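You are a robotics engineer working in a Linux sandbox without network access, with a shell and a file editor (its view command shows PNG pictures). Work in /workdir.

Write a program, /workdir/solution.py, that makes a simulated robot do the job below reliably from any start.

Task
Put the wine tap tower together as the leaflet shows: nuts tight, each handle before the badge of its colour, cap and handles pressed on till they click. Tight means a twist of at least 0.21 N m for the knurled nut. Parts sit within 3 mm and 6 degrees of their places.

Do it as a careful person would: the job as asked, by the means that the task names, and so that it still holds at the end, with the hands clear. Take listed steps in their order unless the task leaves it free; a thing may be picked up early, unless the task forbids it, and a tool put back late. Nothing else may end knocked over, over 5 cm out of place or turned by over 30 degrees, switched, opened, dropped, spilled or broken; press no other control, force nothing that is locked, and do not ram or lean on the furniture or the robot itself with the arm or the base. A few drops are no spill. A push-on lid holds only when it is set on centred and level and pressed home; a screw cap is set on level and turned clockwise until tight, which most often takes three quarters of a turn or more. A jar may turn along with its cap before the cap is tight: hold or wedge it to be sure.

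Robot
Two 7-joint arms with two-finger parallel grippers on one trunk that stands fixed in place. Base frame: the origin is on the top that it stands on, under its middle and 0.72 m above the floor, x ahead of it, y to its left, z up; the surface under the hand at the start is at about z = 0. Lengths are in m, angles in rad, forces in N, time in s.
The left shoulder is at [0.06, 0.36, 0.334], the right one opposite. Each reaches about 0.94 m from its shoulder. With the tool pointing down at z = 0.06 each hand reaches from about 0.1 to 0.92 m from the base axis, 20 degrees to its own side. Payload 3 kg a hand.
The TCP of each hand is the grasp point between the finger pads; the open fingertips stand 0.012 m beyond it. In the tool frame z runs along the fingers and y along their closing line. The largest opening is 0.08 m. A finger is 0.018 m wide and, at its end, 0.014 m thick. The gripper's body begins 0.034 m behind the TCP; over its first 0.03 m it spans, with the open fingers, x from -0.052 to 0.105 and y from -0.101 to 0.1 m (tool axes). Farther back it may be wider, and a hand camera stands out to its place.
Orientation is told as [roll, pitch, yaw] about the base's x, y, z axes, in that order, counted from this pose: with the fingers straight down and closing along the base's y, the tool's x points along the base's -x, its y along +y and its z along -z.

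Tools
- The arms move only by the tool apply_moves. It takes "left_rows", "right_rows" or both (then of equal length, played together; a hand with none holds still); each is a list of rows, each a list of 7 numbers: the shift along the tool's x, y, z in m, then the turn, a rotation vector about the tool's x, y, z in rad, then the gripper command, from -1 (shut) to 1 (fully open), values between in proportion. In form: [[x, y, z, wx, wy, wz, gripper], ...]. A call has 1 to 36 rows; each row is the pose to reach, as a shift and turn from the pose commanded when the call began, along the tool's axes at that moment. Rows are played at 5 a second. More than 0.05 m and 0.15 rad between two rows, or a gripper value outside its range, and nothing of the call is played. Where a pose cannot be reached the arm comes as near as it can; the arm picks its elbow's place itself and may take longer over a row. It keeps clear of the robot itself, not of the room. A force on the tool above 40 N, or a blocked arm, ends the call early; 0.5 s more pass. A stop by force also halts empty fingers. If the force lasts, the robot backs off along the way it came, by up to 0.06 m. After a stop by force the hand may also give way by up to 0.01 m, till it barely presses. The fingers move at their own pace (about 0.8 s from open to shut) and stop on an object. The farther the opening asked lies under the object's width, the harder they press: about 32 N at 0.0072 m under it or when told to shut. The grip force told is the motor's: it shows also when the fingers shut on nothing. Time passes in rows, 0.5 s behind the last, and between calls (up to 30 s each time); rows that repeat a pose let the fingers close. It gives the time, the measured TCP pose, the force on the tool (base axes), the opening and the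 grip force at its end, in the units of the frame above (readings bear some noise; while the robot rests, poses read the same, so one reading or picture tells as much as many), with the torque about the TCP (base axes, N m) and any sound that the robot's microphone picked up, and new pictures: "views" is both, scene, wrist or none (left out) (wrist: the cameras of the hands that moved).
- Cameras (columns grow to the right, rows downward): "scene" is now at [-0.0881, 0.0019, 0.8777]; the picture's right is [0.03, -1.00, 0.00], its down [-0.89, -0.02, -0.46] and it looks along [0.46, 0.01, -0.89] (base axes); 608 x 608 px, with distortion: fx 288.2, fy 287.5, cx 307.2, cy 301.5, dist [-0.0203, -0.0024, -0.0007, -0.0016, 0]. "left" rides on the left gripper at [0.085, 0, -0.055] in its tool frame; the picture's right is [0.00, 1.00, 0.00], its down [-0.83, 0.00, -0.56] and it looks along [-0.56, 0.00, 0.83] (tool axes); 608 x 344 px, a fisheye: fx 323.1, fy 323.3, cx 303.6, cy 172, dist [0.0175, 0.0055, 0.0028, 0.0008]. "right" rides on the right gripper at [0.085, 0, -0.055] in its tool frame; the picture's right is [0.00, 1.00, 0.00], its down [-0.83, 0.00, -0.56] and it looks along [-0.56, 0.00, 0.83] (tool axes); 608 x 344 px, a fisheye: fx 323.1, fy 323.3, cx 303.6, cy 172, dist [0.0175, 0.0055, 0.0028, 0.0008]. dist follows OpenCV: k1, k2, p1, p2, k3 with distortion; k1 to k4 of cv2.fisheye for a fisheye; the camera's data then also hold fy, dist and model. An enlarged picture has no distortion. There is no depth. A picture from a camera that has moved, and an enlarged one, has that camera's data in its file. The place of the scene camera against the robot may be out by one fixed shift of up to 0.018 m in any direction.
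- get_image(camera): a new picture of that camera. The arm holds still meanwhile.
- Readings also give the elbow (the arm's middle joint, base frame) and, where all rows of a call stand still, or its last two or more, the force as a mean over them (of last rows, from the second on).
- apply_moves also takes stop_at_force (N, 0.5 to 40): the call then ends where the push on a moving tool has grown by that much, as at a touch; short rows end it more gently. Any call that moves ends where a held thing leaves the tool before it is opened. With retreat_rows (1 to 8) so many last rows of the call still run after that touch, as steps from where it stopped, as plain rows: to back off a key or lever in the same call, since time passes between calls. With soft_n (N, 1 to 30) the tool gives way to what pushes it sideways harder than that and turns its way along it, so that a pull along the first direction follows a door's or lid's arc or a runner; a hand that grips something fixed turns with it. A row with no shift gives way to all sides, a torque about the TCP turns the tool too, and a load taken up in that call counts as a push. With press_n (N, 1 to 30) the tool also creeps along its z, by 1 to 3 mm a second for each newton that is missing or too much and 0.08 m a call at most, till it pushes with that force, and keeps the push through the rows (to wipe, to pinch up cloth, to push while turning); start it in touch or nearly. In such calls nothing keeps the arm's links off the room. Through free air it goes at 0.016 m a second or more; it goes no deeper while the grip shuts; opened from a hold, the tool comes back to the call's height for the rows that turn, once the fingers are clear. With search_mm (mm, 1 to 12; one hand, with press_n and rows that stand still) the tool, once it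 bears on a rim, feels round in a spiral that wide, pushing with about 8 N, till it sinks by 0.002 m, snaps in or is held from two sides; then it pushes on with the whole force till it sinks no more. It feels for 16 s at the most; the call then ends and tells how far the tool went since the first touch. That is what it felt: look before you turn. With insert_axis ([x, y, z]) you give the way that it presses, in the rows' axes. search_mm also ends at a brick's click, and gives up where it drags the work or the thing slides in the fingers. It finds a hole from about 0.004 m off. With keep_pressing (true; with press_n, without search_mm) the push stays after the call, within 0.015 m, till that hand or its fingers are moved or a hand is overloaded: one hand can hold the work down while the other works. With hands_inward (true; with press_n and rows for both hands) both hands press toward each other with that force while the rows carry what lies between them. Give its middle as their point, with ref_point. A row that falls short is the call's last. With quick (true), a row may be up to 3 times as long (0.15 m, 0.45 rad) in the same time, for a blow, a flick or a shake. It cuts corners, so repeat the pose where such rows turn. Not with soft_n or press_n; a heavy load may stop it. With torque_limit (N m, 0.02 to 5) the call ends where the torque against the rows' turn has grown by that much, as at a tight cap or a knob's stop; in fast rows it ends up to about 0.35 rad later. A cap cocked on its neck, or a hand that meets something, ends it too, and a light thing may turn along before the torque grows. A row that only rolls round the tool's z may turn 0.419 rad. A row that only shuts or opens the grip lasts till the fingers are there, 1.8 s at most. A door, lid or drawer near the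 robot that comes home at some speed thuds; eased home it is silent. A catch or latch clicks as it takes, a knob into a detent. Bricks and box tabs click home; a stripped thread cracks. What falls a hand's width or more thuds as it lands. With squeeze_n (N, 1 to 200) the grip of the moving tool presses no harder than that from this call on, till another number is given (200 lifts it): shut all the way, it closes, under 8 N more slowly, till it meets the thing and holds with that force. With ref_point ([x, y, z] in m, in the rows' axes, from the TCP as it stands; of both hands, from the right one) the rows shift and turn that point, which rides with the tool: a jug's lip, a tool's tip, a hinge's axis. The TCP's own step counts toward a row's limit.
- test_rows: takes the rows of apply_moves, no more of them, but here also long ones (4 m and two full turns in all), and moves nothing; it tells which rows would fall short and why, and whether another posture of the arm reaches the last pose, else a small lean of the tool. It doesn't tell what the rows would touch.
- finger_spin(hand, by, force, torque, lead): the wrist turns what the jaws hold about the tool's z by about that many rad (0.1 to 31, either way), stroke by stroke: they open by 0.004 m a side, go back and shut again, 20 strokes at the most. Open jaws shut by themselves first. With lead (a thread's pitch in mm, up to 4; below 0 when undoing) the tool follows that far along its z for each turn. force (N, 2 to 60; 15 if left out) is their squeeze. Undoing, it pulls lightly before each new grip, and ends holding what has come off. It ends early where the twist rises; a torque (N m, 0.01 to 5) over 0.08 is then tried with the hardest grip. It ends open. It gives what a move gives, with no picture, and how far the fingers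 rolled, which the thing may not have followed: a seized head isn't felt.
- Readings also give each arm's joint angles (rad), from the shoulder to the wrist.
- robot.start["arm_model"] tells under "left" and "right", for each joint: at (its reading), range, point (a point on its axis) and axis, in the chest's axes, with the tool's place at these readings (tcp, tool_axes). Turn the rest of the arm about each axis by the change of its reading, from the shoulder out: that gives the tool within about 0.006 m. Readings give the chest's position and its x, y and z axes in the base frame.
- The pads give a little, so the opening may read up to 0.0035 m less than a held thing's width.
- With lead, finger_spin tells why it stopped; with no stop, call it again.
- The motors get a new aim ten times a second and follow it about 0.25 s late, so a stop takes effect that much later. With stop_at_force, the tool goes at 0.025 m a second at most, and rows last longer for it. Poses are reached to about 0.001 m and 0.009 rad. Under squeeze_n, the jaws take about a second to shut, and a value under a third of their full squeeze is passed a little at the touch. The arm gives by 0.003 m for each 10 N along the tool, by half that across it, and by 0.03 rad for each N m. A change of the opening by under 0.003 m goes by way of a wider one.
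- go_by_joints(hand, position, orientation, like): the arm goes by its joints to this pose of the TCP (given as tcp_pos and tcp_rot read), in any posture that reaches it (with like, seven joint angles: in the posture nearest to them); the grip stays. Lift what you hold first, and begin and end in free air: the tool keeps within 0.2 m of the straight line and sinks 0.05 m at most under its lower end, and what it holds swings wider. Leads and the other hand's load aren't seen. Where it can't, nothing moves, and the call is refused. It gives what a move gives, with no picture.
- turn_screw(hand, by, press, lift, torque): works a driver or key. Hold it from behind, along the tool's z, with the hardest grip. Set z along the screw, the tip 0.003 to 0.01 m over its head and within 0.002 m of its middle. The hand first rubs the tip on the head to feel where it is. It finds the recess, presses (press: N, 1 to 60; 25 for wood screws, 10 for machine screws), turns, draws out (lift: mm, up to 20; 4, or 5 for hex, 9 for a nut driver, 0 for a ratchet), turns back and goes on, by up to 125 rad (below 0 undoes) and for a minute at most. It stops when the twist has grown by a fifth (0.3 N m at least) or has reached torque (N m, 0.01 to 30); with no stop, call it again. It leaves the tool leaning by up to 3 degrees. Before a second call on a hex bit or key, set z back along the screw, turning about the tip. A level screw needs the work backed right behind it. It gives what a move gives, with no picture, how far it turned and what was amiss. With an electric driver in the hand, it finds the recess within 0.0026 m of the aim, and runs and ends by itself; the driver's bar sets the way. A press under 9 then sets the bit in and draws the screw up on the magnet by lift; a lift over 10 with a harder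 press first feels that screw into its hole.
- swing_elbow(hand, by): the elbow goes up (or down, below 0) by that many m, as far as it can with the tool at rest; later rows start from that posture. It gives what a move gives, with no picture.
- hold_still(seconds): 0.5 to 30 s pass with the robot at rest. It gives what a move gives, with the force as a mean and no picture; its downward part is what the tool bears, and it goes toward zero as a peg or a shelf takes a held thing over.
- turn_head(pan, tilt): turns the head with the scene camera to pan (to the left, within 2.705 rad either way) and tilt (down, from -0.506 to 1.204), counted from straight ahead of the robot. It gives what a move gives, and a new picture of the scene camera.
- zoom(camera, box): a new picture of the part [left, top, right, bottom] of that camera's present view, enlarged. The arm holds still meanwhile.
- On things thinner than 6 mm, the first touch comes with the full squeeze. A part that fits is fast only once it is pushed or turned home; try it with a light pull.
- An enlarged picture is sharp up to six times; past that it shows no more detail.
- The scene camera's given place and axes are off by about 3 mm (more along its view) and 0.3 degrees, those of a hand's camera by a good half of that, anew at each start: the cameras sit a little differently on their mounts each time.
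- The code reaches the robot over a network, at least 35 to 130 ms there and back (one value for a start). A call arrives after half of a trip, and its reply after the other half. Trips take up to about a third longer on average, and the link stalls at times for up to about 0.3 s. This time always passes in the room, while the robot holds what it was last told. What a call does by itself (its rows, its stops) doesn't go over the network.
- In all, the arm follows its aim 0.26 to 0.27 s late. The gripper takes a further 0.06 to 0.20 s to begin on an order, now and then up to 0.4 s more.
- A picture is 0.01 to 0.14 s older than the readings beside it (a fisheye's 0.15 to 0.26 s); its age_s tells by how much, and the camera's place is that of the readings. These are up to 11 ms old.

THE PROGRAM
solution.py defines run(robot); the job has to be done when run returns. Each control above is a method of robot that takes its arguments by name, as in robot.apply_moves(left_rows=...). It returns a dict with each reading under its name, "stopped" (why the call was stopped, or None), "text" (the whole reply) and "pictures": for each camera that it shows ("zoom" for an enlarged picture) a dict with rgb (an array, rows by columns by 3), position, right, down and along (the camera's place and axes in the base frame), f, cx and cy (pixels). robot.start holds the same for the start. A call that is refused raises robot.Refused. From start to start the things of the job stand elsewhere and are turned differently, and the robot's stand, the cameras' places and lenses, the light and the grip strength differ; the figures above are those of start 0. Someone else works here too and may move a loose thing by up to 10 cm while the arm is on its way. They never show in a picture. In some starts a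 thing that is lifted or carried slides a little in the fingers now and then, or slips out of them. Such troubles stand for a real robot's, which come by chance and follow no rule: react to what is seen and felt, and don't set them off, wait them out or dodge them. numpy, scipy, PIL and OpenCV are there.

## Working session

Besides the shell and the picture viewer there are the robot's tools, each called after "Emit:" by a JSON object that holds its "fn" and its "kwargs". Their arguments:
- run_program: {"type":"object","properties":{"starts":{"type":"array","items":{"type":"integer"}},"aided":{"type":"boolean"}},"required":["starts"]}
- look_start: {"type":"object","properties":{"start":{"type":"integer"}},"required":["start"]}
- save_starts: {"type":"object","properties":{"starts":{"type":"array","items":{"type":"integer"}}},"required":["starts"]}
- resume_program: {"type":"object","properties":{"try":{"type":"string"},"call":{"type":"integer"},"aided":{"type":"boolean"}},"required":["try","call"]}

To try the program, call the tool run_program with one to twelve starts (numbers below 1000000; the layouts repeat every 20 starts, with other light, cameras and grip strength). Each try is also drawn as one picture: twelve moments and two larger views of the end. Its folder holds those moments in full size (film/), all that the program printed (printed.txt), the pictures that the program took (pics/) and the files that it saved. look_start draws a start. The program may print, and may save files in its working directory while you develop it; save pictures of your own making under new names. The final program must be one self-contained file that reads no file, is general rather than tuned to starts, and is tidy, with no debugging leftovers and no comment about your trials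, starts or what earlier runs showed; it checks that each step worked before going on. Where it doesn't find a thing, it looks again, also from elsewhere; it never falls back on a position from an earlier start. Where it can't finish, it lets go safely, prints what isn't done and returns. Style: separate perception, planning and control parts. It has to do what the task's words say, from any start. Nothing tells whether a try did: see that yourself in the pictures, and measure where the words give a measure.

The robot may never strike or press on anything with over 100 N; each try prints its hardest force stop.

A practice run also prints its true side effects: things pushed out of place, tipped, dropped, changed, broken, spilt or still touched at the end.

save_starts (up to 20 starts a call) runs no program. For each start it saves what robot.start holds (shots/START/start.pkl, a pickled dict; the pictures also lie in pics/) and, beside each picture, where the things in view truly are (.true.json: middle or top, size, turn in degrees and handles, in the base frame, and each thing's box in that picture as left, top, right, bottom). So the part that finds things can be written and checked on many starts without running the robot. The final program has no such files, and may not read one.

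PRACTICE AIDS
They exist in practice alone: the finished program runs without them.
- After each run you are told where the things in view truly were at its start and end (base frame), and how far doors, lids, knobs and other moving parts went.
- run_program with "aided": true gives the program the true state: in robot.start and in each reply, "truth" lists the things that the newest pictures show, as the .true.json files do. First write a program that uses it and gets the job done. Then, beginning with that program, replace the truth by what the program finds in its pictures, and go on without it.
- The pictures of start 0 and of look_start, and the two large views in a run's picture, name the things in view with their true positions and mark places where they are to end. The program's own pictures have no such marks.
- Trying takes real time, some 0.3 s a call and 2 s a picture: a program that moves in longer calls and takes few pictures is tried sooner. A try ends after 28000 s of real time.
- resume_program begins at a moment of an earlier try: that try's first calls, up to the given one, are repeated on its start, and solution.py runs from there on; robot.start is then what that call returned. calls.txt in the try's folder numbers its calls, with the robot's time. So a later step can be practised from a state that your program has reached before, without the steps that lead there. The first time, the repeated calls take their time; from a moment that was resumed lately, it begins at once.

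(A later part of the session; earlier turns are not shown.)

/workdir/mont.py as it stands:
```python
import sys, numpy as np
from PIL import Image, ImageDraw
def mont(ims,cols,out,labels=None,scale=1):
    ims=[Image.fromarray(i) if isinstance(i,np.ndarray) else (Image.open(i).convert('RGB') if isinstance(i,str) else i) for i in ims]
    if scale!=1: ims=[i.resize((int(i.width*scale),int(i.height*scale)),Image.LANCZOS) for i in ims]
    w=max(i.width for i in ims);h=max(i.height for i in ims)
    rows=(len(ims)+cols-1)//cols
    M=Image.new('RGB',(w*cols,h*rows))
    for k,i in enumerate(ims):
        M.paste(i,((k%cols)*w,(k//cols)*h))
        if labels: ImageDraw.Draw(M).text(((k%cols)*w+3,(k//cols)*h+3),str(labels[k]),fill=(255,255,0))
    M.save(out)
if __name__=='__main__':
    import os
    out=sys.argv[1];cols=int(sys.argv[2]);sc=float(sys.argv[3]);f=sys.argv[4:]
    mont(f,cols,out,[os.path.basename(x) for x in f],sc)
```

```bash
cd /workdir && sed -n 380,720p src/d_plan.py; cat dev/hook.py; cat dev/res.sh
```

```text
                    tried.add(key)
                    stance = self.reach.stance_like(pose, way[-1])
                    if stance and self.free(way[-1], stance, 0.003):
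                        (_, room), = self.rooms(stance.joints[None])
                        heapq.heappush(queue, (-level_gap(pose, end.pose) - 0.5 * pose[2] - 2 * room, len(tried), way + [stance]))
        return None

    def shortened(self, way):
        if len(way) < 3:
            return way
        farthest = next(index for index in range(len(way) - 1, 0, -1) if self.free(way[0], way[index], 0.003))
        return way[:1] + self.shortened(way[farthest:])

    def route(self, start, goal):
        """The stances that lead from start (left out) to goal, or None."""
        self.ends = list(self.rooms(np.array([start.joints, goal.joints])))
        if self.ends[1][1] <= 0 or goal in self.barred:
            return None
        if way := self.over(start, goal):
            return way
        into = self.wriggle(goal)
        out = into and self.wriggle(start)
        way = out and len(out + into) > 2 and self.over(out[-1], into[-1])
        return out[1:] + way + into[-2::-1] if way else None


@dataclass
class Seat:
    """Where a part belongs: the place of its foot, the middle of the rim or tip that it meets first, and how deep it is hidden."""
    kind: Kind
    foot: np.ndarray
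    mouth: np.ndarray
    sunk: float = 0.0

    @property
    def body(self):
        return Body(self.kind, self.foot, sunk=self.sunk)

    @staticmethod
    def skew(_kind):
        """How far from square to the fingers' closing line a part may lie when it is taken for this goal."""
        return 0.16

    def cost(self, grasp):
        """How ill a grasp suits this goal."""
        lean = upright_pitch(grasp.load)
        if abs(lean) > (1.25 if self.kind.long else 0.75) or grasp.station < min(0.03, self.kind.grips[0]):
            return math.inf
        return abs(lean - 0.15) + 4 * grasp.skew + level_gap(grasp.part.middle, self.foot)

    def way_in(self, load, yaw):
        """Poses of the hand with its load well over the mouth, close over it, just past it, and home."""
        pose = np.array([0, 0, 0, yaw, upright_pitch(load)])
        feet = self.mouth + 0.028 * UP, self.mouth + 0.005 * UP, self.mouth - (self.kind.bore + 0.003) * UP, self.foot
        return [shifted(pose, foot - tool_axes(pose) @ load.foot) for foot in feet]

    def choices(self, load, yaw):
        yield self.way_in(load, yaw), 0.0

    def catches(self, part):
        """Whether the part is so far in, or on, that it stays there when it is let go."""
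        return part.foot[2] + self.kind.bore < self.mouth[2] - 0.010

    def holds(self, part):
        return part.foot[2] > self.foot[2] - 0.005 and level_gap(part.foot, self.foot) < 0.01


class Siding:
    """Free places on the table, where a part can be put out of the way, or so that it can be taken up better."""

    def __init__(self, world, near):
        self.places = world.free_places(near)
        self.arms = [(reach, world.obstacles(hand)) for hand, reach in world.reaches.items()]

    @staticmethod
    def skew(kind):
        return 0.7 if kind.long else 1.1

    @staticmethod
    def unrest(load, pitch):
        """How far the load is, at this pitch, from the attitude that it is to have: upright, unless it is long and would topple."""
        part = from_hand(load, np.zeros(3), tool_axes([0, 0, 0, 0, pitch])).facing(UP)
        if hand_depth(pitch) > max(0.018, 0.002 - part.lowest):
            return math.inf
        stands = not load.kind.long or load.kind.clicks and part.tilt < 0.02
        return part.tilt if stands else 0.2 + abs(part.tilt - math.pi / 2)

    def best_pitch(self, load):
        pitches = [np.clip(upright_pitch(load), -0.65, 1.05), *np.linspace(-0.65, 1.05, 18)]
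        return min(pitches, key=lambda pitch: self.unrest(load, pitch) + 0.1 * abs(pitch))

    def cost(self, grasp):
        return 2 * self.unrest(grasp.load, self.best_pitch(grasp.load)) + 2 * min(grasp.skew, 1.3 - grasp.skew)

    def handy(self, place, axis):
        """Whether some hand will be able to take a long part from behind when it lies there."""
        pose = np.array([*(place + 0.02 * unit(axis * [1, 1, 0]) + 0.016 * UP), math.atan2(axis[1], axis[0]), 0.45])
        return any(room_at([pose], 0.03, obstacles) > SNUG and reach.stances([pose], obstacles) for reach, obstacles in self.arms)

    def choices(self, load, yaw):
        """Ways down, each with its cost."""
        pose = np.array([0, 0, 0, yaw, self.best_pitch(load)])
        part = from_hand(load, np.zeros(3), tool_axes(pose))
        for rank, place in enumerate(self.places):
            down = shifted(pose, place - [*part.middle[:2], min(part.lowest, -hand_depth(pose[4]))])
            awkward = part.kind.long and part.tilt > 0.1 and not self.handy(place, part.axis)
            yield [shifted(down, 0.04 * UP), down], 0.25 * rank + 2 * awkward


def goal_stances(load, opening, goal, reach, obstacles, near):
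    """The stances from which the hand can put its load into a seat or siding and let go; the best first, and yaws near that one."""
    options = []
    for yaw in [near, *YAWS]:
        for way, cost in goal.choices(load, yaw):
            room = room_at(way, opening, obstacles)
            for stance in reach.stances([way[0], way[-1]], obstacles)[:1] if room > SNUG else ():
                options.append((cost + stance.strain + 0.1 * abs(wrapped(yaw - near)) + 0.1 * abs(yaw) + 100 * max(0.0, 0.008 - room), stance))
    return [stance for _, stance in sorted(options, key=lambda option: option[0])]


class Move:
    """What a hand is to do with a part. It comes to the pose from the one above it, with its fingers at the opening."""
    hand, cost = "", 0.0
    part = pose = above = opening = None

    @property
    def way(self):
        return [self.above, self.pose]

    def resembles(self, other):
        change = offset(self.pose, other.pose)
        return self.hand == other.hand and np.linalg.norm(change[:3]) < 0.015 and np.linalg.norm(change[3:] * [1, 2]) < 0.5


class Grasp(Move):
    """How a hand takes a part: the pads go round it at a station of its axis, but their tips stay above what it rests on."""

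    APPROACHES = ("above", "slanting", "before", "behind")

    def __init__(self, part, station, yaw, pitch, cramped, approach):
        """cramped: with the fingers opened less, and not so deep. approach: from where the hand comes."""
        self.part, self.station, self.cramped, self.approach = part, station, cramped, approach
        self.onward = []    # a route by which the part can be carried off
        self.pose = np.array([*part.at(station), yaw, pitch])
        axes = tool_axes(self.pose)
        self.pose[:3] -= 0.002 * axes[:, 2]
        self.pose[2] = max(self.pose[2], part.lowest + 0.001 + hand_depth(pitch)) + 0.0025 * cramped
        level = 0.04 * cross(UP, axes[:, 1])
        self.above = shifted(self.pose, {"above": max(0.036, part.highest + 0.026 - self.pose[2]) * UP, "slanting": -0.04 * axes[:, 2],
                                         "before": 0.005 * UP + level, "behind": 0.005 * UP - level}[approach])
        self.load = to_hand(part.facing(-axes[:, 2]), self.pose[:3], axes)
        self.skew = abs(self.load.axis[1])
        local = (part.skin - self.pose[:3]) @ axes
        x, y, z = local.T
        self.width = 2 * np.abs(y[(np.abs(x) < 0.0095) & (z < 0.012)]).max(initial=0)
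        self.opening = self.width + (0.005 if cramped else part.kind.play)
        holds = 0.006 < self.width < 0.045 if station > 0 else 0.066 < self.width < 0.07 and self.load.axis[2] > 0.3
        self.fits = holds and point_room(local, 0.08, None) > 0.0025

    def adapted(self, part):
        """The same grasp for the part as it is now known to lie."""
        swing = math.atan2(*part.axis[1::-1]) - math.atan2(*self.part.axis[1::-1]) if abs(part.axis[2]) < 0.8 else 0.0
        return Grasp(part, self.station, wrapped(self.pose[3] + swing), self.pose[4], self.cramped, self.approach)


def grasps(part, goal, obstacles, thorough):
    """The ways in which a hand has room to take the part for that goal; if the search is thorough, also cramped ones."""
    obstacles = cKDTree(obstacles.data[obstacles.query_ball_point(part.middle, 0.26)])
    yaws, pitches, stations = YAWS, np.arange(-4, 9) / 10, part.kind.grips[:1]
    if part.tilt > 0.1 or thorough:
        yaws = wrapped(math.atan2(part.axis[1], part.axis[0]) + np.linspace(0, 2 * math.pi, 64 if thorough else 48, endpoint=False))
        pitches, stations = np.arange(-0.9, 1.46, 0.05) if thorough else np.arange(-0.45, 0.9, 0.1), part.kind.grips
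        pitches = [pitch for pitch in pitches if hand_depth(pitch) < max(0.019, part.highest - part.lowest - 0.005)]
    itself = cKDTree(part.skin)
    for station, yaw, pitch, cramped in grid(stations, yaws, pitches, range(1 + thorough)):
        if abs(cross(part.axis, [math.cos(yaw), math.sin(yaw), 0])[2]) > goal.skew(part.kind):
            continue
        for approach in Grasp.APPROACHES[:1 if part.sunk else 4 if thorough else 2]:
            grasp = Grasp(part, station, yaw, pitch, cramped, approach)
            if not grasp.fits or room_at([grasp.pose], grasp.opening, obstacles) < SNUG or (cost := goal.cost(grasp)) == math.inf:
                break
            way = [grasp.pose, *between(grasp.pose, grasp.above, 0.012)]
            room = room_at(way, grasp.opening, obstacles)
            if room > SNUG and (approach == "above" or room_at(way[2:], grasp.opening, obstacles, grasp.load) > 0
                                and room_at(way, grasp.opening, itself) > 0):
                grasp.cost = (cost + 0.3 * abs(pitch) + 0.15 * abs(yaw) + 0.7 * cramped + 250 * max(0.0, 0.004 - room)
                              + 40 * max(0.0, 0.010 - room))
                yield grasp
                if not thorough:
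                    break


class Drag(Move):
    """How a fingertip is set on a part, to draw it out of a place where no hand can take it."""

    def __init__(self, part, top, shift, yaw, pitch, side):
        """side: how far the fingertip is from the tool's point, along the closing line."""
        self.part, self.opening = part, max(0.0, 2 * abs(side) - 0.014)
        self.pose = np.array([*(top - tool_axes([0, 0, 0, yaw, pitch]) @ [-0.009 * np.sign(pitch), side, 0.012]), yaw, pitch])
        self.above, self.end = shifted(self.pose, 0.005 * UP), shifted(self.pose, shift)

    @property
    def way(self):
        return [self.above, self.pose, self.end]


def ways_out(part, obstacles):
    """Shifts that bring the part more into the open, each with its gain; the best few. Nothing blocks them, and it doesn't roll."""
    points, outline = obstacles.data, part.skin[::3] * [1, 1, 0]
    level, tall = (cKDTree(points[(points[:, 2] > part.lowest + low) & (points[:, 2] < part.lowest + high)] * [1, 1, 0])
                   for low, high in ((0.001, 0.035), (0.035, 0.25)))

    def openness(shift):
        place = part.middle * [1, 1, 0] + shift
        return (min(np.mean(tall.query(place, k=400)[0]), 0.16) + min(level.query(outline + shift)[0].min(), 0.02)
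                - 2 * max(0.0, abs(place[1]) + 0.12 - BENCH_SIDE) - 0.1 * np.linalg.norm(shift))

    least = min(0.002, level.query(outline)[0].min() - 0.001)
    tracks = [list(takewhile(lambda shift: level.query(outline + shift)[0].min() > least, np.arange(1, 21)[:, None] * 0.005 * heading))
              for heading in headings(24, math.pi / 2) if abs(cross(part.axis, heading)[2]) < 0.6]
    tracks = [[(openness(shift) - openness(0 * UP), shift) for shift in track] for track in tracks if track]
    found = {way[0]: way for count in (5, 10, 20)
             for way in heapq.nlargest(6, (max(track[:count], key=itemgetter(0)) for track in tracks), key=itemgetter(0))}
    return [found[gain] for gain in sorted(found, reverse=True) if gain > 0.005]


def drags(part, obstacles, thorough):
    """The ways in which a hand has room to draw the part into the open. Tall or leaning parts would only be tipped over."""
    near, points = cKDTree(obstacles.data[obstacles.query_ball_point(part.middle, 0.34)]), part.skin
    ways = ways_out(part, obstacles) if part.highest - part.lowest < 0.036 else []
    step = 0.5 if thorough else 1.0
    for station in part.kind.grips if ways else ():
        top = np.array([*part.at(station)[:2], points[np.linalg.norm((points - part.at(station))[:, :2], axis=1) < 0.009, 2].max()])
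        for yaw, pitch, side in grid(span(math.pi, step * math.pi / 20)[1:], np.arange(-0.7, 1.15, step * 0.1), span(0.047, step * 0.0235)):
            start = Drag(part, top, 0 * UP, yaw, pitch, side)
            room = room_at([start.pose], start.opening, near)
            for gain, shift in ways if room > 0.002 and room_at([start.above], start.opening, near) > SNUG else ():
                drag = Drag(part, top, shift, yaw, pitch, side)
                least = min(room, room_at(between(drag.pose, drag.end, 0.015), drag.opening, near))
                drag.cost = 0.3 * abs(pitch) + 0.15 * abs(yaw) + 5 * abs(side) - 25 * gain + 200 * max(0.0, 0.006 - least)
                if least > 0.002:
                    yield drag
                    break


def easiest_first(moves, world, arms, failures):
    """The moves for each hand that can reach them, with its stance. An arm's strain is only worked out where it may matter."""
    obstacles = {hand: world.obstacles(hand) for hand in arms}
    queue = []
    for move, (hand, arm) in product(moves, arms.items()):
        option = copy(move)
        option.hand = hand
        option.cost += (2 * level_gap(move.part.middle, arm.reach.shoulder) + 4 * max(0.0, SURE - move.part.score)
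                        + 2 * sum(map(option.resembles, failures)))
        heapq.heappush(queue, (option.cost, len(queue), option, None))
    rejected = []
    while queue and len(rejected) < 30:
        cost, index, option, stance = heapq.heappop(queue)
        arm = arms[option.hand]
        if stance is None:
            for stance in arm.reach.stances(option.way, obstacles[option.hand])[:1]:
                heapq.heappush(queue, (cost + stance.strain, index, option, stance))
        elif sum(map(option.resembles, rejected)) < 3:
            if Router(arm.reach, option.opening, obstacles[option.hand]).route(arm.stance, stance):
                yield option, stance
            rejected.append(option)


def choose_grasp(parts, goal, world, arms, failures, thorough=False):
    """The best grasp with which to bring one of the parts to the goal, or None. failures: moves that did not work."""
    options = [grasp for part in parts for grasp in grasps(part, goal, world.obstacles(without=part), thorough)]
    for grasp, stance in easiest_first(options, world, arms, failures):
        reach, others = arms[grasp.hand].reach, world.obstacles(grasp.hand, without=grasp.part)
        router = Router(reach, grasp.width, others, grasp.load)
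        for end in goal_stances(grasp.load, grasp.opening, goal, reach, others, grasp.pose[3])[:2]:
            if route := router.route(stance, end):
                grasp.onward = [stance, *route]
                return grasp
    return None


def choose_drag(part, world, arms, failures, thorough=False):
    for drag, stance in easiest_first(drags(part, world.obstacles(without=part), thorough), world, arms, failures):
        reach = arms[drag.hand].reach
        lifted = reach.stance_like(drag.end + drag.above - drag.pose, stance)
        if lifted and Router(reach, drag.opening, world.obstacles(drag.hand, without=part)).route(lifted, reach.rest):
            return drag
    return None


def clearing_move(part, world, arms, failures, skip):
    """A grasp or drag that gets the part out of where it lies or, failing that, a neighbour out of its way; or None.

    skip: how many of these remedies are put last, since they have not helped.
    """
    siding = Siding(world, part.middle)
    neighbours = [other for other in world.loose if other is not part and level_gap(other.middle, part.middle) < 0.13]
    neighbours.sort(key=lambda other: level_gap(other.middle, part.middle) - other.tip[2])
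    choices = [partial(choose_grasp, [part], siding), partial(choose_grasp, [part], siding, thorough=True), partial(choose_drag, part),
               partial(choose_drag, part, thorough=True), *(partial(choose_grasp, [other], siding) for other in neighbours)]
    skip %= len(choices)
    return next(filter(None, (choice(world, arms, failures) for choice in choices[skip:] + choices[:skip])), None)


def stroke_range(place, opening, reach, obstacles):
    """The yaw from which the upright hand is free to turn clockwise farthest there, and how far."""
    roll = reach.unswung(np.array([*place, 0.0, 0.0])).joints[6]
    sweeps, run = [], []
    for angle in np.arange(reach.limits[6, 0] + 0.3, reach.limits[6, 1] - 0.3, 0.1)[::int(reach.mirror)]:
        yaw = wrapped(reach.mirror * (roll - angle))
        free = room_at([np.array([*place, yaw, 0.0])], opening, obstacles) > 0.004
        run = [*run[-29:], yaw] if free else []
        if len(run) > 5:
            sweeps.append((len(run), -abs(run[len(run) // 2]), run[0]))
    if not sweeps:
        raise Trouble("there is no room to turn the nut")
    length, _, first = max(sweeps)
    return first, 0.1 * (length - 1)


def vantages(target, obstacles, mount):
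    """Poses from which the hand's camera looks down on the target."""
    for distance, height in ((0.07, 0.39), (0.13, 0.39), (0.2, 0.36)):
        for heading in headings(8, math.pi / 2)[[2, 6, 0, 4, 1, 7, 3, 5]]:
            eye = target + distance * heading + height * UP
            pose = np.array([0, 0, 0, 0, 0.47 + math.atan2(eye[0] - target[0], height + 0.02)])
            pose[:3] = eye - tool_axes(pose) @ mount
            sight = np.linspace(eye, target + 0.25 * (eye - target), 30)
            if room_at([pose], 0.08, obstacles) > 0.02 and obstacles.query(sight)[0].min() > 0.012:
                yield pose




# ---- dev hook
import time as _time, pickle as _pickle, traceback as _tb
np.set_printoptions(precision=4, suppress=True, linewidth=200)
LIMIT,CPU=4000,2500
_S = dict(n=0, link=None, job=None, log=[])
def _p(*a):
    l=_S['link']; print(f"[{_S['n']:4d} {l.readings['clock'] if l else 0:6.1f}]", *a)
def _mm(v): return np.round(np.asarray(v)*1000,1).tolist()
def _truth(body):
    tr=_S['link'].readings.get('truth') or []
    tr=tr+[t for t in _S.get('seen',[]) if all(level_gap(t['centre'],u['centre'])>0.003 for u in tr)]
    c=[t for t in tr if body.kind.name.split()[-1] in t['name']]
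    if not c: return ''
    t=min(c,key=lambda t:np.linalg.norm(np.array(t['centre'])-body.middle))
    return f" | err {_mm(body.middle-t['centre'])} ttilt {t.get('tilt')}"
def _b(body): return 'None' if body is None else f"{body.kind.name} {_mm(body.middle)} tilt {math.degrees(body.tilt):.1f} sc {body.score:.2f}"+_truth(body)
def _draw(v,bodies,tag):
    im=v.rgb.copy()
    for b,col in zip(bodies,[(0,255,255)]*99 if tag.startswith('survey') else [(255,0,0),(0,255,255)]):
        if b is None: continue
        pts,n=v.outline(b)
        for u in v.pixel(pts): cv2.circle(im,tuple(int(round(x*8)) for x in u),8,col,-1,cv2.LINE_AA,3)
    cv2.imwrite(f"d{_S['n']:04d}_{tag}.jpg",im[...,::-1])
def _wrap(owner,name,after=None,before=None):
    f=getattr(owner,name) if not isinstance(owner,dict) else owner[name]
    def g(*a,**k):
        if before: before(*a,**k)
        t=_time.process_time(); r=f(*a,**k)
        if after: after(r,_time.process_time()-t,*a,**k)
        return r
    if isinstance(owner,dict): owner[name]=g
    else: setattr(owner,name,g)
def _call_after(r,dt,link,name,**k):
    _S['n']+=1;_S['link']=link
    if name=='zoom' and k['camera']!='scene': _S['seen']=(_S.get('seen',[])+(r.get('truth') or []))[-60:]
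    if r.get('clock',0)>LIMIT or _time.process_time()>CPU: raise SystemExit
    for l in r.get('text','').splitlines():
        if l.startswith('heard') or 'out of reach' in l or (l.startswith('stopped') and 'by as much' not in l and 'torque grew' not in l and 'it sank' not in l): _p('   >',l[:170])
_wrap(Link,'call',_call_after)
def _save(tag,*a):
    def flat(x):
        if isinstance(x,Body): return ('B',x.kind.name,x.foot,x.axis,x.sunk,x.score)
        if isinstance(x,View):
            arm=_S['job'].active
            return ('V',cv2.imencode('.png',x.rgb)[1],x.focus,x.centre,x.eye,x.axes,arm.position,arm.axes,arm.width)
        if isinstance(x,list): return [flat(y) for y in x]
        return x
    _pickle.dump([flat(x) for x in a]+[_S['link'].readings.get('truth')],open(f"k{_S['n']:04d}_{tag}.pkl",'wb'))
G=globals()
_wrap(G,'calibrate',lambda r,dt,*a:_p('calib',_mm(r[0]),_mm(r[1].foot)))
_wrap(G,'find_again',lambda r,dt,b,v,fl:(_p('  again',_b(r),'moved',r and _mm(r.middle-b.middle)),_draw(v,[b,r],'again'),_save('again',b,v,r)))
_wrap(G,'find_mounted',lambda r,dt,b,v:(_p('  mounted',_b(r),'d',_mm(r.foot-b.foot)),_draw(v,[b,r],'mounted'),_save('mounted',b,v,r)))
_wrap(G,'find_in_hand',lambda r,dt,b,v,p,ax,bias:(_p('  inhand',_b(r),'d',_mm(r.foot-b.foot)),_draw(v,[b,r],'inhand'),_save('inhand',b,v,r)))
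def _fp(r,dt,views,kinds,floor,att,traces=None):
    fallen=att is not as_stocked
    if kinds and (fallen or not _S['job'].pictures):
        _S['k']=_S.get('k',0)+1; tag='survey'+'F'*fallen+'P'*(att is as_perched)+str(_S['k']); _draw(views[0],r,tag); _save(tag,list(views),list(r),[k.name for k in kinds],None if traces is None else traces.data,_S.get('seen',[]))
        if fallen: _p('   perched' if att is as_perched else '   fallen',[k.name for k in kinds],f'{dt:.0f}s',[_b(b) for b in r])
_wrap(G,'find_parts',_fp)
def _sv0(job,circles,*a,**k): _S['old']=list(job.world.loose); _S['seen']=[]; _p('survey',[(_mm(c[:2]),round(float(r),2)) for c,r in circles])
def _sv(r,dt,job,*a,**k):
    for b in job.world.loose:
        if not any(o.kind is b.kind and np.linalg.norm(o.middle-b.middle)<0.003 for o in _S['old']): _p('    +',_b(b))
    _p('    missing',[k.name for k in job.world.missing()],f'{dt:.0f}s')
_wrap(Job,'survey',_sv,_sv0)
_wrap(G,'choose_grasp',lambda r,dt,parts,goal,*a,**k:_p('choose',*k,type(goal).__name__,parts and parts[0].kind.name,r and f'{r.hand} {np.round(r.pose,3)} st {r.station} lean {upright_pitch(r.load):.2f} skew {r.skew:.2f} cr {r.cramped} {r.approach} cost {r.cost:.2f}',f'{dt:.1f}s'))
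_wrap(G,'find_leaflet',lambda r,dt,v:(_p('leaflet',_mm(r[0]),round(math.atan2(-r[1][0,1],r[1][1,1]),2),f'{dt:.0f}s'),_S.update(room=v)))
_wrap(Job,'measure_tower',lambda r,dt,job:_p('tower',[_mm(t.foot) for t in job.tower.taps],_mm(job.tower.column.foot),job.tower.colours))
def _feel(r,dt,arm,goals,**k):
    if r or arm.load is not None and k.get('force',3)<5: _p('  feel',r,'tcp',_mm(arm.position),'foot',arm.load and _mm(arm.carried.foot),'F',arm.reading('contact_force'),'w',arm.width)
_wrap(Arm,'feel',_feel)
_wrap(Arm,'press',lambda r,dt,arm,f,**k:_p('  press',f,k,'foot',arm.load and _mm(arm.carried.foot),'F',arm.reading('contact_force')))
def _roll(r,dt,arm,a,s,torque_limit=None):
    t=torque_limit
    if t is None: return
    _S['turned']=_S.get('turned',0)+r[0]
    if r[1] or s<0.1: _p(f"  roll {r[0]:.2f} {r[1]} lim {t:.2f} total {_S['turned']:.1f} T {arm.reading('wrist_torque')[2]}",[(t['centre'][2],t['yaw']) for t in arm.link.readings.get('truth') or [] if 'nut' in t['name'] and level_gap(t['centre'],arm.position)<0.02])
_wrap(Arm,'roll',_roll)
_wrap(G,'stroke_range',lambda r,dt,*a:(_S.update(turned=0),_p('  strokes',np.round(r,2))))
_wrap(Job,'picture_table',lambda *a:_S.update(seen=[]))
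_wrap(Job,'__init__',lambda r,dt,job,robot:_S.update(job=job,link=job.link))
_rows=Arm.rows
def _rows2(arm,poses): _S['goal']=poses[-1]; _S['np']=len(poses); return _rows(arm,poses)
Arm.rows=_rows2
def _play_before(arm,rows,**k): _S['t0']=arm.link.readings['clock']
def _play_after(r,dt,arm,rows,**k):
    g=_S.pop('goal',None)
    if g is None and _S.get('missed') is not None: _p('     then',_mm(offset(arm.pose,_S['missed'])[:3]))
    _S['missed']=None
    if g is not None and not r:
        m=offset(arm.pose,g); T=arm.link.readings['clock']-_S['t0']
        if np.linalg.norm(m[:3])>0.007 or np.linalg.norm(m[3:])>0.03: _S['missed']=g; _p('   miss',arm.name,_mm(m[:3]),np.round(m[3:],3),'goal',np.round(g,3),f'rows {len(rows)} T {T:.1f}',np.round(arm.reading('joint angles'),2))
_wrap(Arm,'play',_play_after,_play_before)
_wrap(Arm,'can_reach',lambda r,dt,*a:_S.pop('goal',None))
def _gbj(r,dt,arm,st):
    j=np.array(arm.reading('joint angles'))
    if r or np.abs(j-st.joints).max()>0.25: _p('   gbj',arm.name,r,np.round(st.pose,3),np.round(st.joints,2),np.round(j,2))
_wrap(Arm,'go_by_joints',_gbj)
_wrap(Arm,'travel',lambda r,dt,arm,route:r and _p('   barred',arm.name,np.round(r.pose,3),np.round(r.joints,2),'from',np.round(arm.pose,3),np.round(arm.stance.joints,2)))
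def _ra(r,dt,job,arm,stances):
    if not r or dt>5: _p('   reach_any',arm.name,r,len(stances),f'{dt:.1f}s',stances and np.round(stances[0].pose,3))
_wrap(Job,'reach_any',_ra)
def _dump(tag,job,arm,*more):
    w=job.world; _save(tag,w.loose,w.mounted,[w.tower,w.leaflet,w.holders,w.flats,w.berths],arm.name,arm.pose,arm.stance.joints,arm.opening,arm.width,arm.load,[(s.pose,s.joints) for s in arm.trail],*more)
def _ra0(r,dt,job,arm,stances):
    if not r and stances and (arm.load is not None or stances[0].pose[2]>0.7): _dump('stuck',job,arm,[(s.pose,s.joints) for s in stances])
_wrap(Job,'reach_any',_ra0)
_wrap(Job,'make_way',None,lambda job,parts:_dump('way',job,job.active or job.arms['left'],parts))
_wrap(G,'choose_drag',lambda r,dt,part,*a,**k:_p('drag',*k,part.kind.name,r and f'{r.hand} {np.round(r.pose,3)} op {r.opening:.3f} by {_mm((r.end-r.pose)[:2])} cost {r.cost:.2f}',f'{dt:.1f}s'))
_wrap(Arm,'wipe',lambda r,dt,arm,g,f:_p('  wiped',_mm(offset(arm.pose,g)[:3]),arm.reading('contact_force')))
#FORCE
_run=run
def run(robot):
    try: _run(robot)
    except SystemExit: pass
    except Exception: print(''.join(l for l in _tb.format_exc().splitlines(True) if '~~' not in l and '^^' not in l and 'in g' not in l and '_time.process' not in l)[-1200:])
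    _p('END cpu',round(_time.process_time()))
    print('\n'*400,' '*3000)
#!/bin/bash
for d in /workdir/runs/$1_start*; do echo -n "== ${d##*start}: "; grep -E "FORCED|RESULT (FAIL|ok.*forced)|left the tool|END cpu|Error" $d/printed.txt | sed -E 's/^\[ *([0-9]+) +[0-9.]+\]/\1/; s/ +> stopped.*left the tool.*/ SLIP/' | tr '\n' ';' | sed -E 's/RESULT //g; s/ +/ /g; s/forced //g; s/FORCED/F/g; s/ handle//g; s/Hopeless//g'; echo; done
```

```bash
cd /workdir && cat dev/lg.sh dev/lg2.sh; bash dev/lg.sh 036_start43 255 285 170; sed -n 268,280p runs/036_start43/calls.txt | cut -c1-260; ls runs/036_start43 | head -20; df -h /workdir | tail -1
```

```text
#!/bin/bash
# lg.sh run from to
awk -v a=$2 -v b=$3 '{ if (match($0,/^\[ *[0-9]+/)) n=substr($0,2,RLENGTH-1)+0; if (n>=a && n<=b && $0 !~ /^ *$/) print }' /workdir/runs/$1/printed.txt | grep -v -E "^\[.{11}\] +(missing \[\]|then)|fallen \[.*\[\]$" | sed -E 's/^\[ *([0-9]+) +[0-9.]+\] +/\1 /; s/ttilt/tt/g; s/; the commanded pose.*//; s/, / /g' | cut -c1-${4:-150}
#!/bin/bash
bash /workdir/dev/lg.sh $1 $2 $3 ${4:-150} | grep -v -E "^[0-9]+ (survey|missing|mounted|press|> heard|feel False|fallen \[[^]]*\] [0-9]+s \[.+\])" | sed -E 's/ \| err \[[^]]*\]//; s/ +/ /g; s/ cr 0.0//; s/ above//'
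269 roll 1.65 True lim 0.11 total 19.1 T -0.04 [(0.206 -43.0)]
273 roll 0.15 True lim 0.32 total 19.2 T -0.16 [(0.206 -47.0)]
274 > stopped in row 1 (left hand): the force on the tool passed its limit at 40 N (the readings are from after the stop)
278 roll 0.18 True lim 0.40 total 19.4 T -0.1 [(0.206 -48.0)]
282 mounted nut [334.1 181.6 206.2] tilt 0.2 sc 0.64 | err [0.1 -0.4 0.2] tt 0 d [0.1 -0.5 0.2]
282 RESULT ok nut 1  133
285 choose Seat lever left [0.343 0.397 0.057 0.2   0.3  ] st 0.048 lean 0.30 skew 0.00 cr 0.0 above cost 1.14 3.1s
268 418.0 s apply_moves
269 420.6 s apply_moves
270 421.9 s apply_moves
271 423.6 s apply_moves
272 424.6 s apply_moves
273 428.3 s apply_moves
274 429.2 s apply_moves
275 430.5 s apply_moves
276 431.4 s apply_moves
277 432.4 s apply_moves
278 436.3 s apply_moves
279 437.4 s apply_moves
280 439.1 s apply_moves
calls.txt
d0073_survey1.jpg
d0073_survey2.jpg
d0083_again.jpg
d0091_inhand.jpg
d0103_mounted.jpg
d0113_again.jpg
d0126_inhand.jpg
d0133_mounted.jpg
d0142_again.jpg
d0172_surveyF3.jpg
d0172_surveyF4.jpg
d0178_again.jpg
d0190_inhand.jpg
d0198_mounted.jpg
d0209_again.jpg
d0222_inhand.jpg
d0232_mounted.jpg
d0282_mounted.jpg
d0291_again.jpg
/dev/vda        252G  6.1G   76G   8% /
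```

```bash
cd /workdir && grep -l "above 40\|force on the tool" runs/0[23]*/printed.txt 2>/dev/null | wc -l; grep -h "stopped" runs/03*/printed.txt | sed -E 's/^\[[^]]*\]//; s/[0-9.]+/#/g' | sort | uniq -c | sort -rn | head -20
```

```text
7
     11     > stopped in row # (right hand): the arm was blocked (forearm on something outside); the commanded pose is now the measured one
      5     > stopped in row # (left hand): the force on the tool passed its limit at # N (the readings are from after the stop); the commanded pose is now the measured one
      5     > stopped (left hand): the held thing left the tool; the commanded pose is now the measured one
      3     > stopped (right hand): the held thing left the tool; the commanded pose is now the measured one
      2     > stopped in row # (right hand): the force on the tool passed its limit at # N (the readings are from after the stop); the commanded pose is now the measured one
      1 stopped: the washer could not be put on
      1     gbj right stopped (right hand): the force on the tool passed its limit at # N (the readings are from after the stop); the commanded pose is now the measured one [ #  -#   #  #    -#  ] [ #   -#  #    #  #    #  #  ] [ #  # -#  #  #   # -#]
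      1     > stopped in row # (right hand): the held thing left the tool; the commanded pose is now the measured one
      1     > stopped in row # (right hand): the arm was blocked; the commanded pose is now the measured one
      1     > stopped in row # (right hand): the arm was blocked (hand on something outside); the commanded pose is now the measured one
      1     > stopped in row # (left hand): the held thing left the tool; the commanded pose is now the measured one
      1     > stopped (right hand): the force on the tool passed its limit at # N (the readings are from after the stop); the commanded pose is now the measured one
```

```bash
cd /workdir && cp -r src src_036 && bash dev/res.sh 036 | cut -c1-420
```

```text
== 14: 127 F lever [0.4 0.18 0.31];167 SLIP;466 ok lever 1 645;930 FAIL lever 3 ('no lever is to be found');1096 FAIL lever 4 ('no lever is to be found');1150 F nut [ 0.24 -0.3 0.07];1300 ok nut 2 254;1359 F yellow [ 0.32 -0.19 0.11];1474 ok 2 216;1476 END cpu 825;
== 15: 99 F cap [ 0.46 -0.09 0.29];134 SLIP;182 ok cap 180;412 F lever [0.34 0.29 0.09];503 ok lever 4 222;917 F yellow [ 0.27 -0.16 0.34];1040 FAIL 2 ('no yellow is to be found');1111 END cpu 257;
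== 16: 273 F lever [0.36 0.39 0.13];401 ok lever 2 245;426 F lever [0.4 0.02 0.31];541 ok lever 3 255;642 FAIL lever 4 ('no lever is to be found');658 F washer [0.29 0.34 0.21];712 ok washer 2 115;994 F green [ 0.32 -0.3 0.11];1075 ok 1 240;1089 F yellow [ 0.32 -0.19 0.11];1166 ok 2 186;1192 END cpu 504;
== 40: 198 F nut [ 0.27 -0.18 0.07];300 ok nut 1 192;349 F lever [0.41 0.25 0.34];568 ok lever 3 399;658 F washer [0.36 0.34 0.3 ];781 ok washer 3 212;802 F washer [0.42 0.18 0.31];859 ok washer 4 114;1005 F nut [ 0.32 -0.04 0.29];1097 FAIL nut 3 ('no hand can get at the nut');1286 END cpu 378;
== 41: 128 F lever [0.37 0.36 0.22];238 ok lever 1 215;389 F lever [0.37 0.22 0.33];441 SLIP;514 ok lever 2 248;533 F lever [0.41 0.24 0.34];876 ok lever 3 694;1152 F nut [ 0.25 -0.3 0.07];1292 ok nut 3 237;1548 F red [ 0.34 -0.18 0.31];1622 ok 4 117;1624 END cpu 813;
== 42: 135 F lever [0.37 0.33 0.22];239 ok lever 1 212;289 F nut [ 0.33 -0.05 0.27];389 ok nut 1 206;407 F lever [0.41 0.1 0.31];504 ok lever 2 202;626 FAIL lever 4 ('no lever is to be found');676 F washer [0.35 0.1 0.3 ];761 FAIL washer 3 ('no hand can get at the washer');863 F green [ 0.32 -0.3 0.11];983 FAIL 1 ('no green is to be found');1019 END cpu 777;
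== 43: 152 F washer [0.26 0.4 0.33];198 ok washer 1 107;306 F lever [0.41 0.1 0.31];360 ok lever 2 125;407 F lever [0.34 0.32 0.09];499 ok lever 4 200;515 F washer [0.32 0.34 0.06];569 ok washer 2 112;617 F washer [0.3 0.34 0.06];701 ok washer 4 324;907 F nut [ 0.31 -0.22 0.24];995 SLIP;1140 FAIL nut 4 ('the nut could not be put on');1229 F yellow [0.42 0.11 0.36];1315 ok 2 224;1347 END cpu 788;
== 45: 322 F lever [0.34 0.45 0.09];454 ok lever 3 268;475 F lever [ 0.33 -0.08 0.32];481 ok lever 4 39;530 F washer [0.39 0.15 0.28];671 ok washer 3 267;1020 F green [ 0.32 -0.29 0.29];1124 ok 1 190;1276 F red [ 0.34 -0.19 0.31];1459 FAIL 4 ('no red is to be found');1460 END cpu 342;
== 47: 201 F nut [ 0.28 -0.19 0.23];488 ok nut 1 500;505 F lever [0.35 0.39 0.33];606 ok lever 2 183;630 F lever [ 0.41 -0.02 0.31];738 ok lever 3 226;834 FAIL lever 4 ('no lever is to be found');1147 F green [ 0.39 -0.15 0.34];1201 ok 1 114;1347 FAIL 2 ('no yellow is to be found');1377 END cpu 639;
== 50: 158 F washer [0.32 0.29 0.24];268 ok washer 1 194;292 F nut [ 0.25 -0.19 0.07];437 ok nut 1 276;582 F washer [0.32 0.43 0.25];634 ok washer 3 99;895 F nut [ 0.26 -0.36 0.1 ];1141 ok nut 4 437;1219 F pink [ 0.32 -0.35 0.12];1261 ok 3 81;1293 END cpu 252;
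== 53: 92 F cap [ 0.43 -0.24 0.3 ];308 FAIL cap ('no cap is to be found');521 F lever [0.33 0.01 0.33];619 ok lever 3 218;636 SLIP;667 F lever [0.4 0.38 0.25];771 ok lever 4 276;891 F washer [0.3 0.45 0.07];940 ok washer 4 88;1248 F nut [ 0.28 -0.35 0.07];1294 END cpu 1554;
== 8: 89 F cap [ 0.4 -0.28 0.08];127 ok cap 103;144 F lever [0.36 0.36 0.09];198 ok lever 1 119;324 F lever [0.34 0.4 0.33];423 ok lever 2 199;585 F nut [ 0.22 -0.17 0.49];739 SLIP;858 ok nut 2 556;1011 F yellow [ 0.32 -0.19 0.12];1222 FAIL nut 4 ('the nut could not be put on');1241 F green [ 0.32 -0.3 0.11];1336 ok 1 225;1420 F pink [ 0.42 -0.02 0.37];1593 FAIL 3 ('no pink is to be found');1594 END cpu 1341;
```

```bash
cd /workdir && cat dev/c35.py dev/sub.py dev/kv.py; cat dev/force.py
```

```text
import sys,re; ARGS=sys.argv[1:]; sys.argv=['x','lib']
exec(open('/workdir/dev/plan.py').read())
def leaflet(run):
    l=[x for x in open(f'/workdir/runs/{run}/printed.txt') if 'leaflet' in x][1]; m=re.search(r'leaflet \[(.*)\] (\S+)',l)
    return np.array(eval(m[1]))/1000,turn(float(m[2])*UP)@turn([0,LEAFLET_LEAN,0])
def case(run,call,kind,tap,keep=False,tag='surveyF'):
    w=World(RE,np.array([-0.088,0,0.878])); w.set_tower(TOWER); w.set_leaflet(*leaflet(run))
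    first=S[0]['before']; cap=Body(CAP,np.array([0.402,-0.25,0.009]),sunk=CAP.sunk,score=1)
    w.loose=[true_body(t) for t in first if kind_of(t['name'])]+[cap]; w.add_holders(TOWER)
    fs=[f for f in sorted(glob.glob(f'/workdir/runs/{run}/k*{tag}*.pkl')) if call-40<int(os.path.basename(f)[1:5])<=call]
    found=[b for f in fs for b in (kl(f)[1] if tag!='again' else kl(f)[2:3]) if b.kind is kind and (kind is CAP or not any(o.kind is kind and np.linalg.norm(o.middle-b.middle)<0.004 for o in w.loose))]
    part=max(found,key=lambda b:b.score); part.sunk=0
    w.loose=[b for b in w.loose if not (b.kind is CAP or b.kind is kind and kind.count==1)]+[part]
    seat=seat_for(w,kind,tap)
    if kind is not CAP: w.mounted=w.mounted[:1]+[Body(LEVER,TOWER.taps[tap].foot+LEVER.seat*UP)]*(kind is not LEVER)
    return w,part,seat
def stages(w,part,goal,thorough=False):
    for name,moves in (('grasps',list(grasps(part,goal,w.obstacles(without=part),thorough))),('drags',list(drags(part,w.obstacles(without=part),thorough)))):
        ok=[(h,m,st) for h in ARMS for ob in [w.obstacles(h)] for m in moves for st in ARMS[h].reach.stances(m.way,ob)[:1]]
        free=[(h,m) for h in ARMS for m in moves if ARMS[h].reach.stances(m.way,cKDTree([[9,9,9]]))]
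        print(f'  {name} {len(moves)} kin {len(free)} stance {len(ok)} ways {len(ways_out(part,w.obstacles(without=part)))}')
        if moves: P=np.array([m.pose[3:] for m in moves]); print(f'    yaw {sorted(set(P[:,0].round(1).tolist()))} pitch {P[:,1].min():.2f}..{P[:,1].max():.2f}')
        for h,m,st in ok[::max(1,len(ok)//4)][:4]:
            m.hand=h; print('    '+show(m)+f' j {st.joints.round(1)} route {len((r:=Router(ARMS[h].reach,m.opening,w.obstacles(h))).route(ARMS[h].stance,st) or [])} {len(r.known)} {mm(r.ends[1][1])}')
def sub(f,*pairs):
    f='/workdir/'+f; s=open(f).read()
    for a,b in pairs:
        assert s.count(a)==1,(f,a,s.count(a))
        s=s.replace(a,b)
    open(f,'w').write(s)
def cut(f,a,b,new):
    f='/workdir/'+f; s=open(f).read()
    i=s.index(a); j=s.index(b,i+1) if b else len(s)
    open(f,'w').write(s[:i]+new+s[j:])
import sys,pickle,glob,time
sys.path.insert(0,'/workdir')
exec(''.join(open(f).read() for f in sorted(glob.glob('/workdir/src/[a-e]_*.py'))))
from mont import mont
np.set_printoptions(precision=4,suppress=True,linewidth=200)
BYNAME={k.name:k for k in (*KINDS,TAP,COLUMN)}
NOSCREEN=[]
def unflat(x):
    if isinstance(x,tuple) and x and isinstance(x[0],str):
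        if x[0]=='B': return Body(BYNAME[x[1]],x[2],x[3],x[4],x[5])
        if x[0]=='V':
            _,png,f,c,eye,axes,pos,ax,w=x
            v=View(dict(rgb=cv2.imdecode(png,1),f=f,cx=c[0],cy=c[1],position=eye,right=axes[:,0],down=axes[:,1],along=axes[:,2]),np.zeros(6),[behind_fingers(pos,ax,w)])
            v.hand=(pos,ax,w); return v
    if isinstance(x,list): return [unflat(y) for y in x]
    return x
def kl(f): return [unflat(x) for x in pickle.load(open(f,'rb'))]
def ld(d,n,err=np.zeros(6)):
    p=pickle.load(open(f'{d}/{n}.pkl','rb')); v=View(p,err,NOSCREEN); v.st=p['st']; return v
def draw(v,bodies,im=None,label=True):
    im=v.rgb.copy() if im is None else im
    for b in bodies:
        if b is None: continue
        pts,n=v.outline(b)
        for u in v.pixel(pts): cv2.circle(im,tuple(int(round(x*8)) for x in u),6,(0,255,255),-1,cv2.LINE_AA,3)
        u=v.pixel(b.middle)
        if label: cv2.putText(im,f'{b.kind.name[:6]} {b.score:.2f}',(int(u[0])-25,int(u[1])-18),0,0.45,(255,60,255),1,cv2.LINE_AA)
    return im
def sheet(ims,cols,out='/tmp/m.png',scale=1):
    ims=[cv2.resize(i,None,fx=scale,fy=scale,interpolation=cv2.INTER_AREA) if scale!=1 else i for i in ims]
    h,w=max(i.shape[0] for i in ims),max(i.shape[1] for i in ims)
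    S=np.zeros((h*math.ceil(len(ims)/cols),w*cols,3),np.uint8)
    for k,i in enumerate(ims): S[k//cols*h:k//cols*h+i.shape[0],k%cols*w:k%cols*w+i.shape[1]]=i
    cv2.imwrite(out,S[...,::-1])
def mm(v): return np.round(np.asarray(v)*1000,1).tolist()
DIRS=sorted(glob.glob('/workdir/runs/020_*'))

# forced drops (practice only)
LIMIT,CPU=3300,1500
_F=dict(rng=None,armed=False,stock=[])
def _drop_now(arm,rows=None):
    w=(arm.width+0.008)/0.04-1; rows=rows or [[0.0]*7]
    for r in rows[len(rows)>1:]: r[6]=w
    load,arm.load=arm.load,None; _p('FORCED',load.kind.name,np.round(arm.position,2))
    try: arm.play(rows)
    except Trouble: arm.play([[0.0]*6+[w]])
    arm.load=load; _F['armed']=False; arm.hold(); arm.hold(3)
_travel=Arm.travel
def _travel2(arm,route):
    if arm.load is None or not _F['armed']: return _travel(arm,route)
    rng=_F['rng']; way=[arm.stance]+route
    if rng.random()<0.15: _drop_now(arm)
    if arm.load.kind.long and route[-1].pose[2]>0.2 and rng.random()<0.15:
        _travel(arm,route); arm.move(shifted(arm.pose,0.03*UP)); arm.move(shifted(arm.pose,[rng.uniform(0.06,0.085),rng.uniform(-0.03,0.03),0])); _drop_now(arm)
    w=np.array([1+1.5*np.abs(a.joints-b.joints).max() for a,b in zip(way,way[1:])]); k=rng.choice(len(w),p=w/w.sum())
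    u=rng.uniform(0.05,0.95); s=u*u*(3-2*u); L=np.linalg.norm(way[k+1].pose[:3]-way[k].pose[:3]); speed=min(0.24,6*u*(1-u)*L/(w[k]-0.5))
    def at(s):
        q=way[k].joints+(way[k+1].joints-way[k].joints)*s; p,ax,_=(e[0] for e in arm.reach.build(q[None]))
        return Stance(np.array([*p,math.atan2(-ax[0,1],ax[1,1]),math.atan2(ax[2,0],-ax[2,2])]),q)
    ds=speed*0.2/max(L,0.01); s0=max(0.0,s-2*ds)
    _travel(arm,route[:k]+[at(s0)])
    _drop_now(arm,arm.rows([at(min(1,s0+ds*n)).pose for n in range(1,5)]))
Arm.travel=_travel2
_holds=Seat.holds
Seat.holds=lambda seat,part:_holds(seat,part) or not any(o.kind is part.kind and np.linalg.norm(o.middle-part.middle)<0.004 for o in _F['stock'])
def _run_forced(job):
    _F['rng']=rng=np.random.default_rng(int(abs(job.link.robot.start['left_tcp_pos'][0])*1e4)+SALT)
    job.measure_tower(); job.take_stock(); _F['stock']=list(job.world.loose); bad=set()
    for name,do in job.steps():
        tap=name[-1]
        if tap in bad: continue
        _F['armed']=forced=rng.random()<0.3; t0=job.link.readings['clock']
        try:
            do(); _p('RESULT ok',name[4:].replace(' of tap',''),'forced' if forced else '',round(job.link.readings['clock']-t0))
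        except Exception as e:
            _p('RESULT FAIL',name[4:].replace(' of tap',''),'forced' if forced else '',repr(e)); bad.add(tap)
            if not isinstance(e,(Trouble,Hopeless)): print(''.join(l for l in _tb.format_exc().splitlines(True) if '~~' not in l and '^^' not in l and 'in g' not in l and '_time.process' not in l)[-900:])
            for arm in job.arms.values(): job.withdraw(arm)
            _F['stock']=list(job.world.loose)
    for arm in job.arms.values(): job.withdraw(arm)
Job.run=_run_forced
Job.ATTEMPTS=10
```

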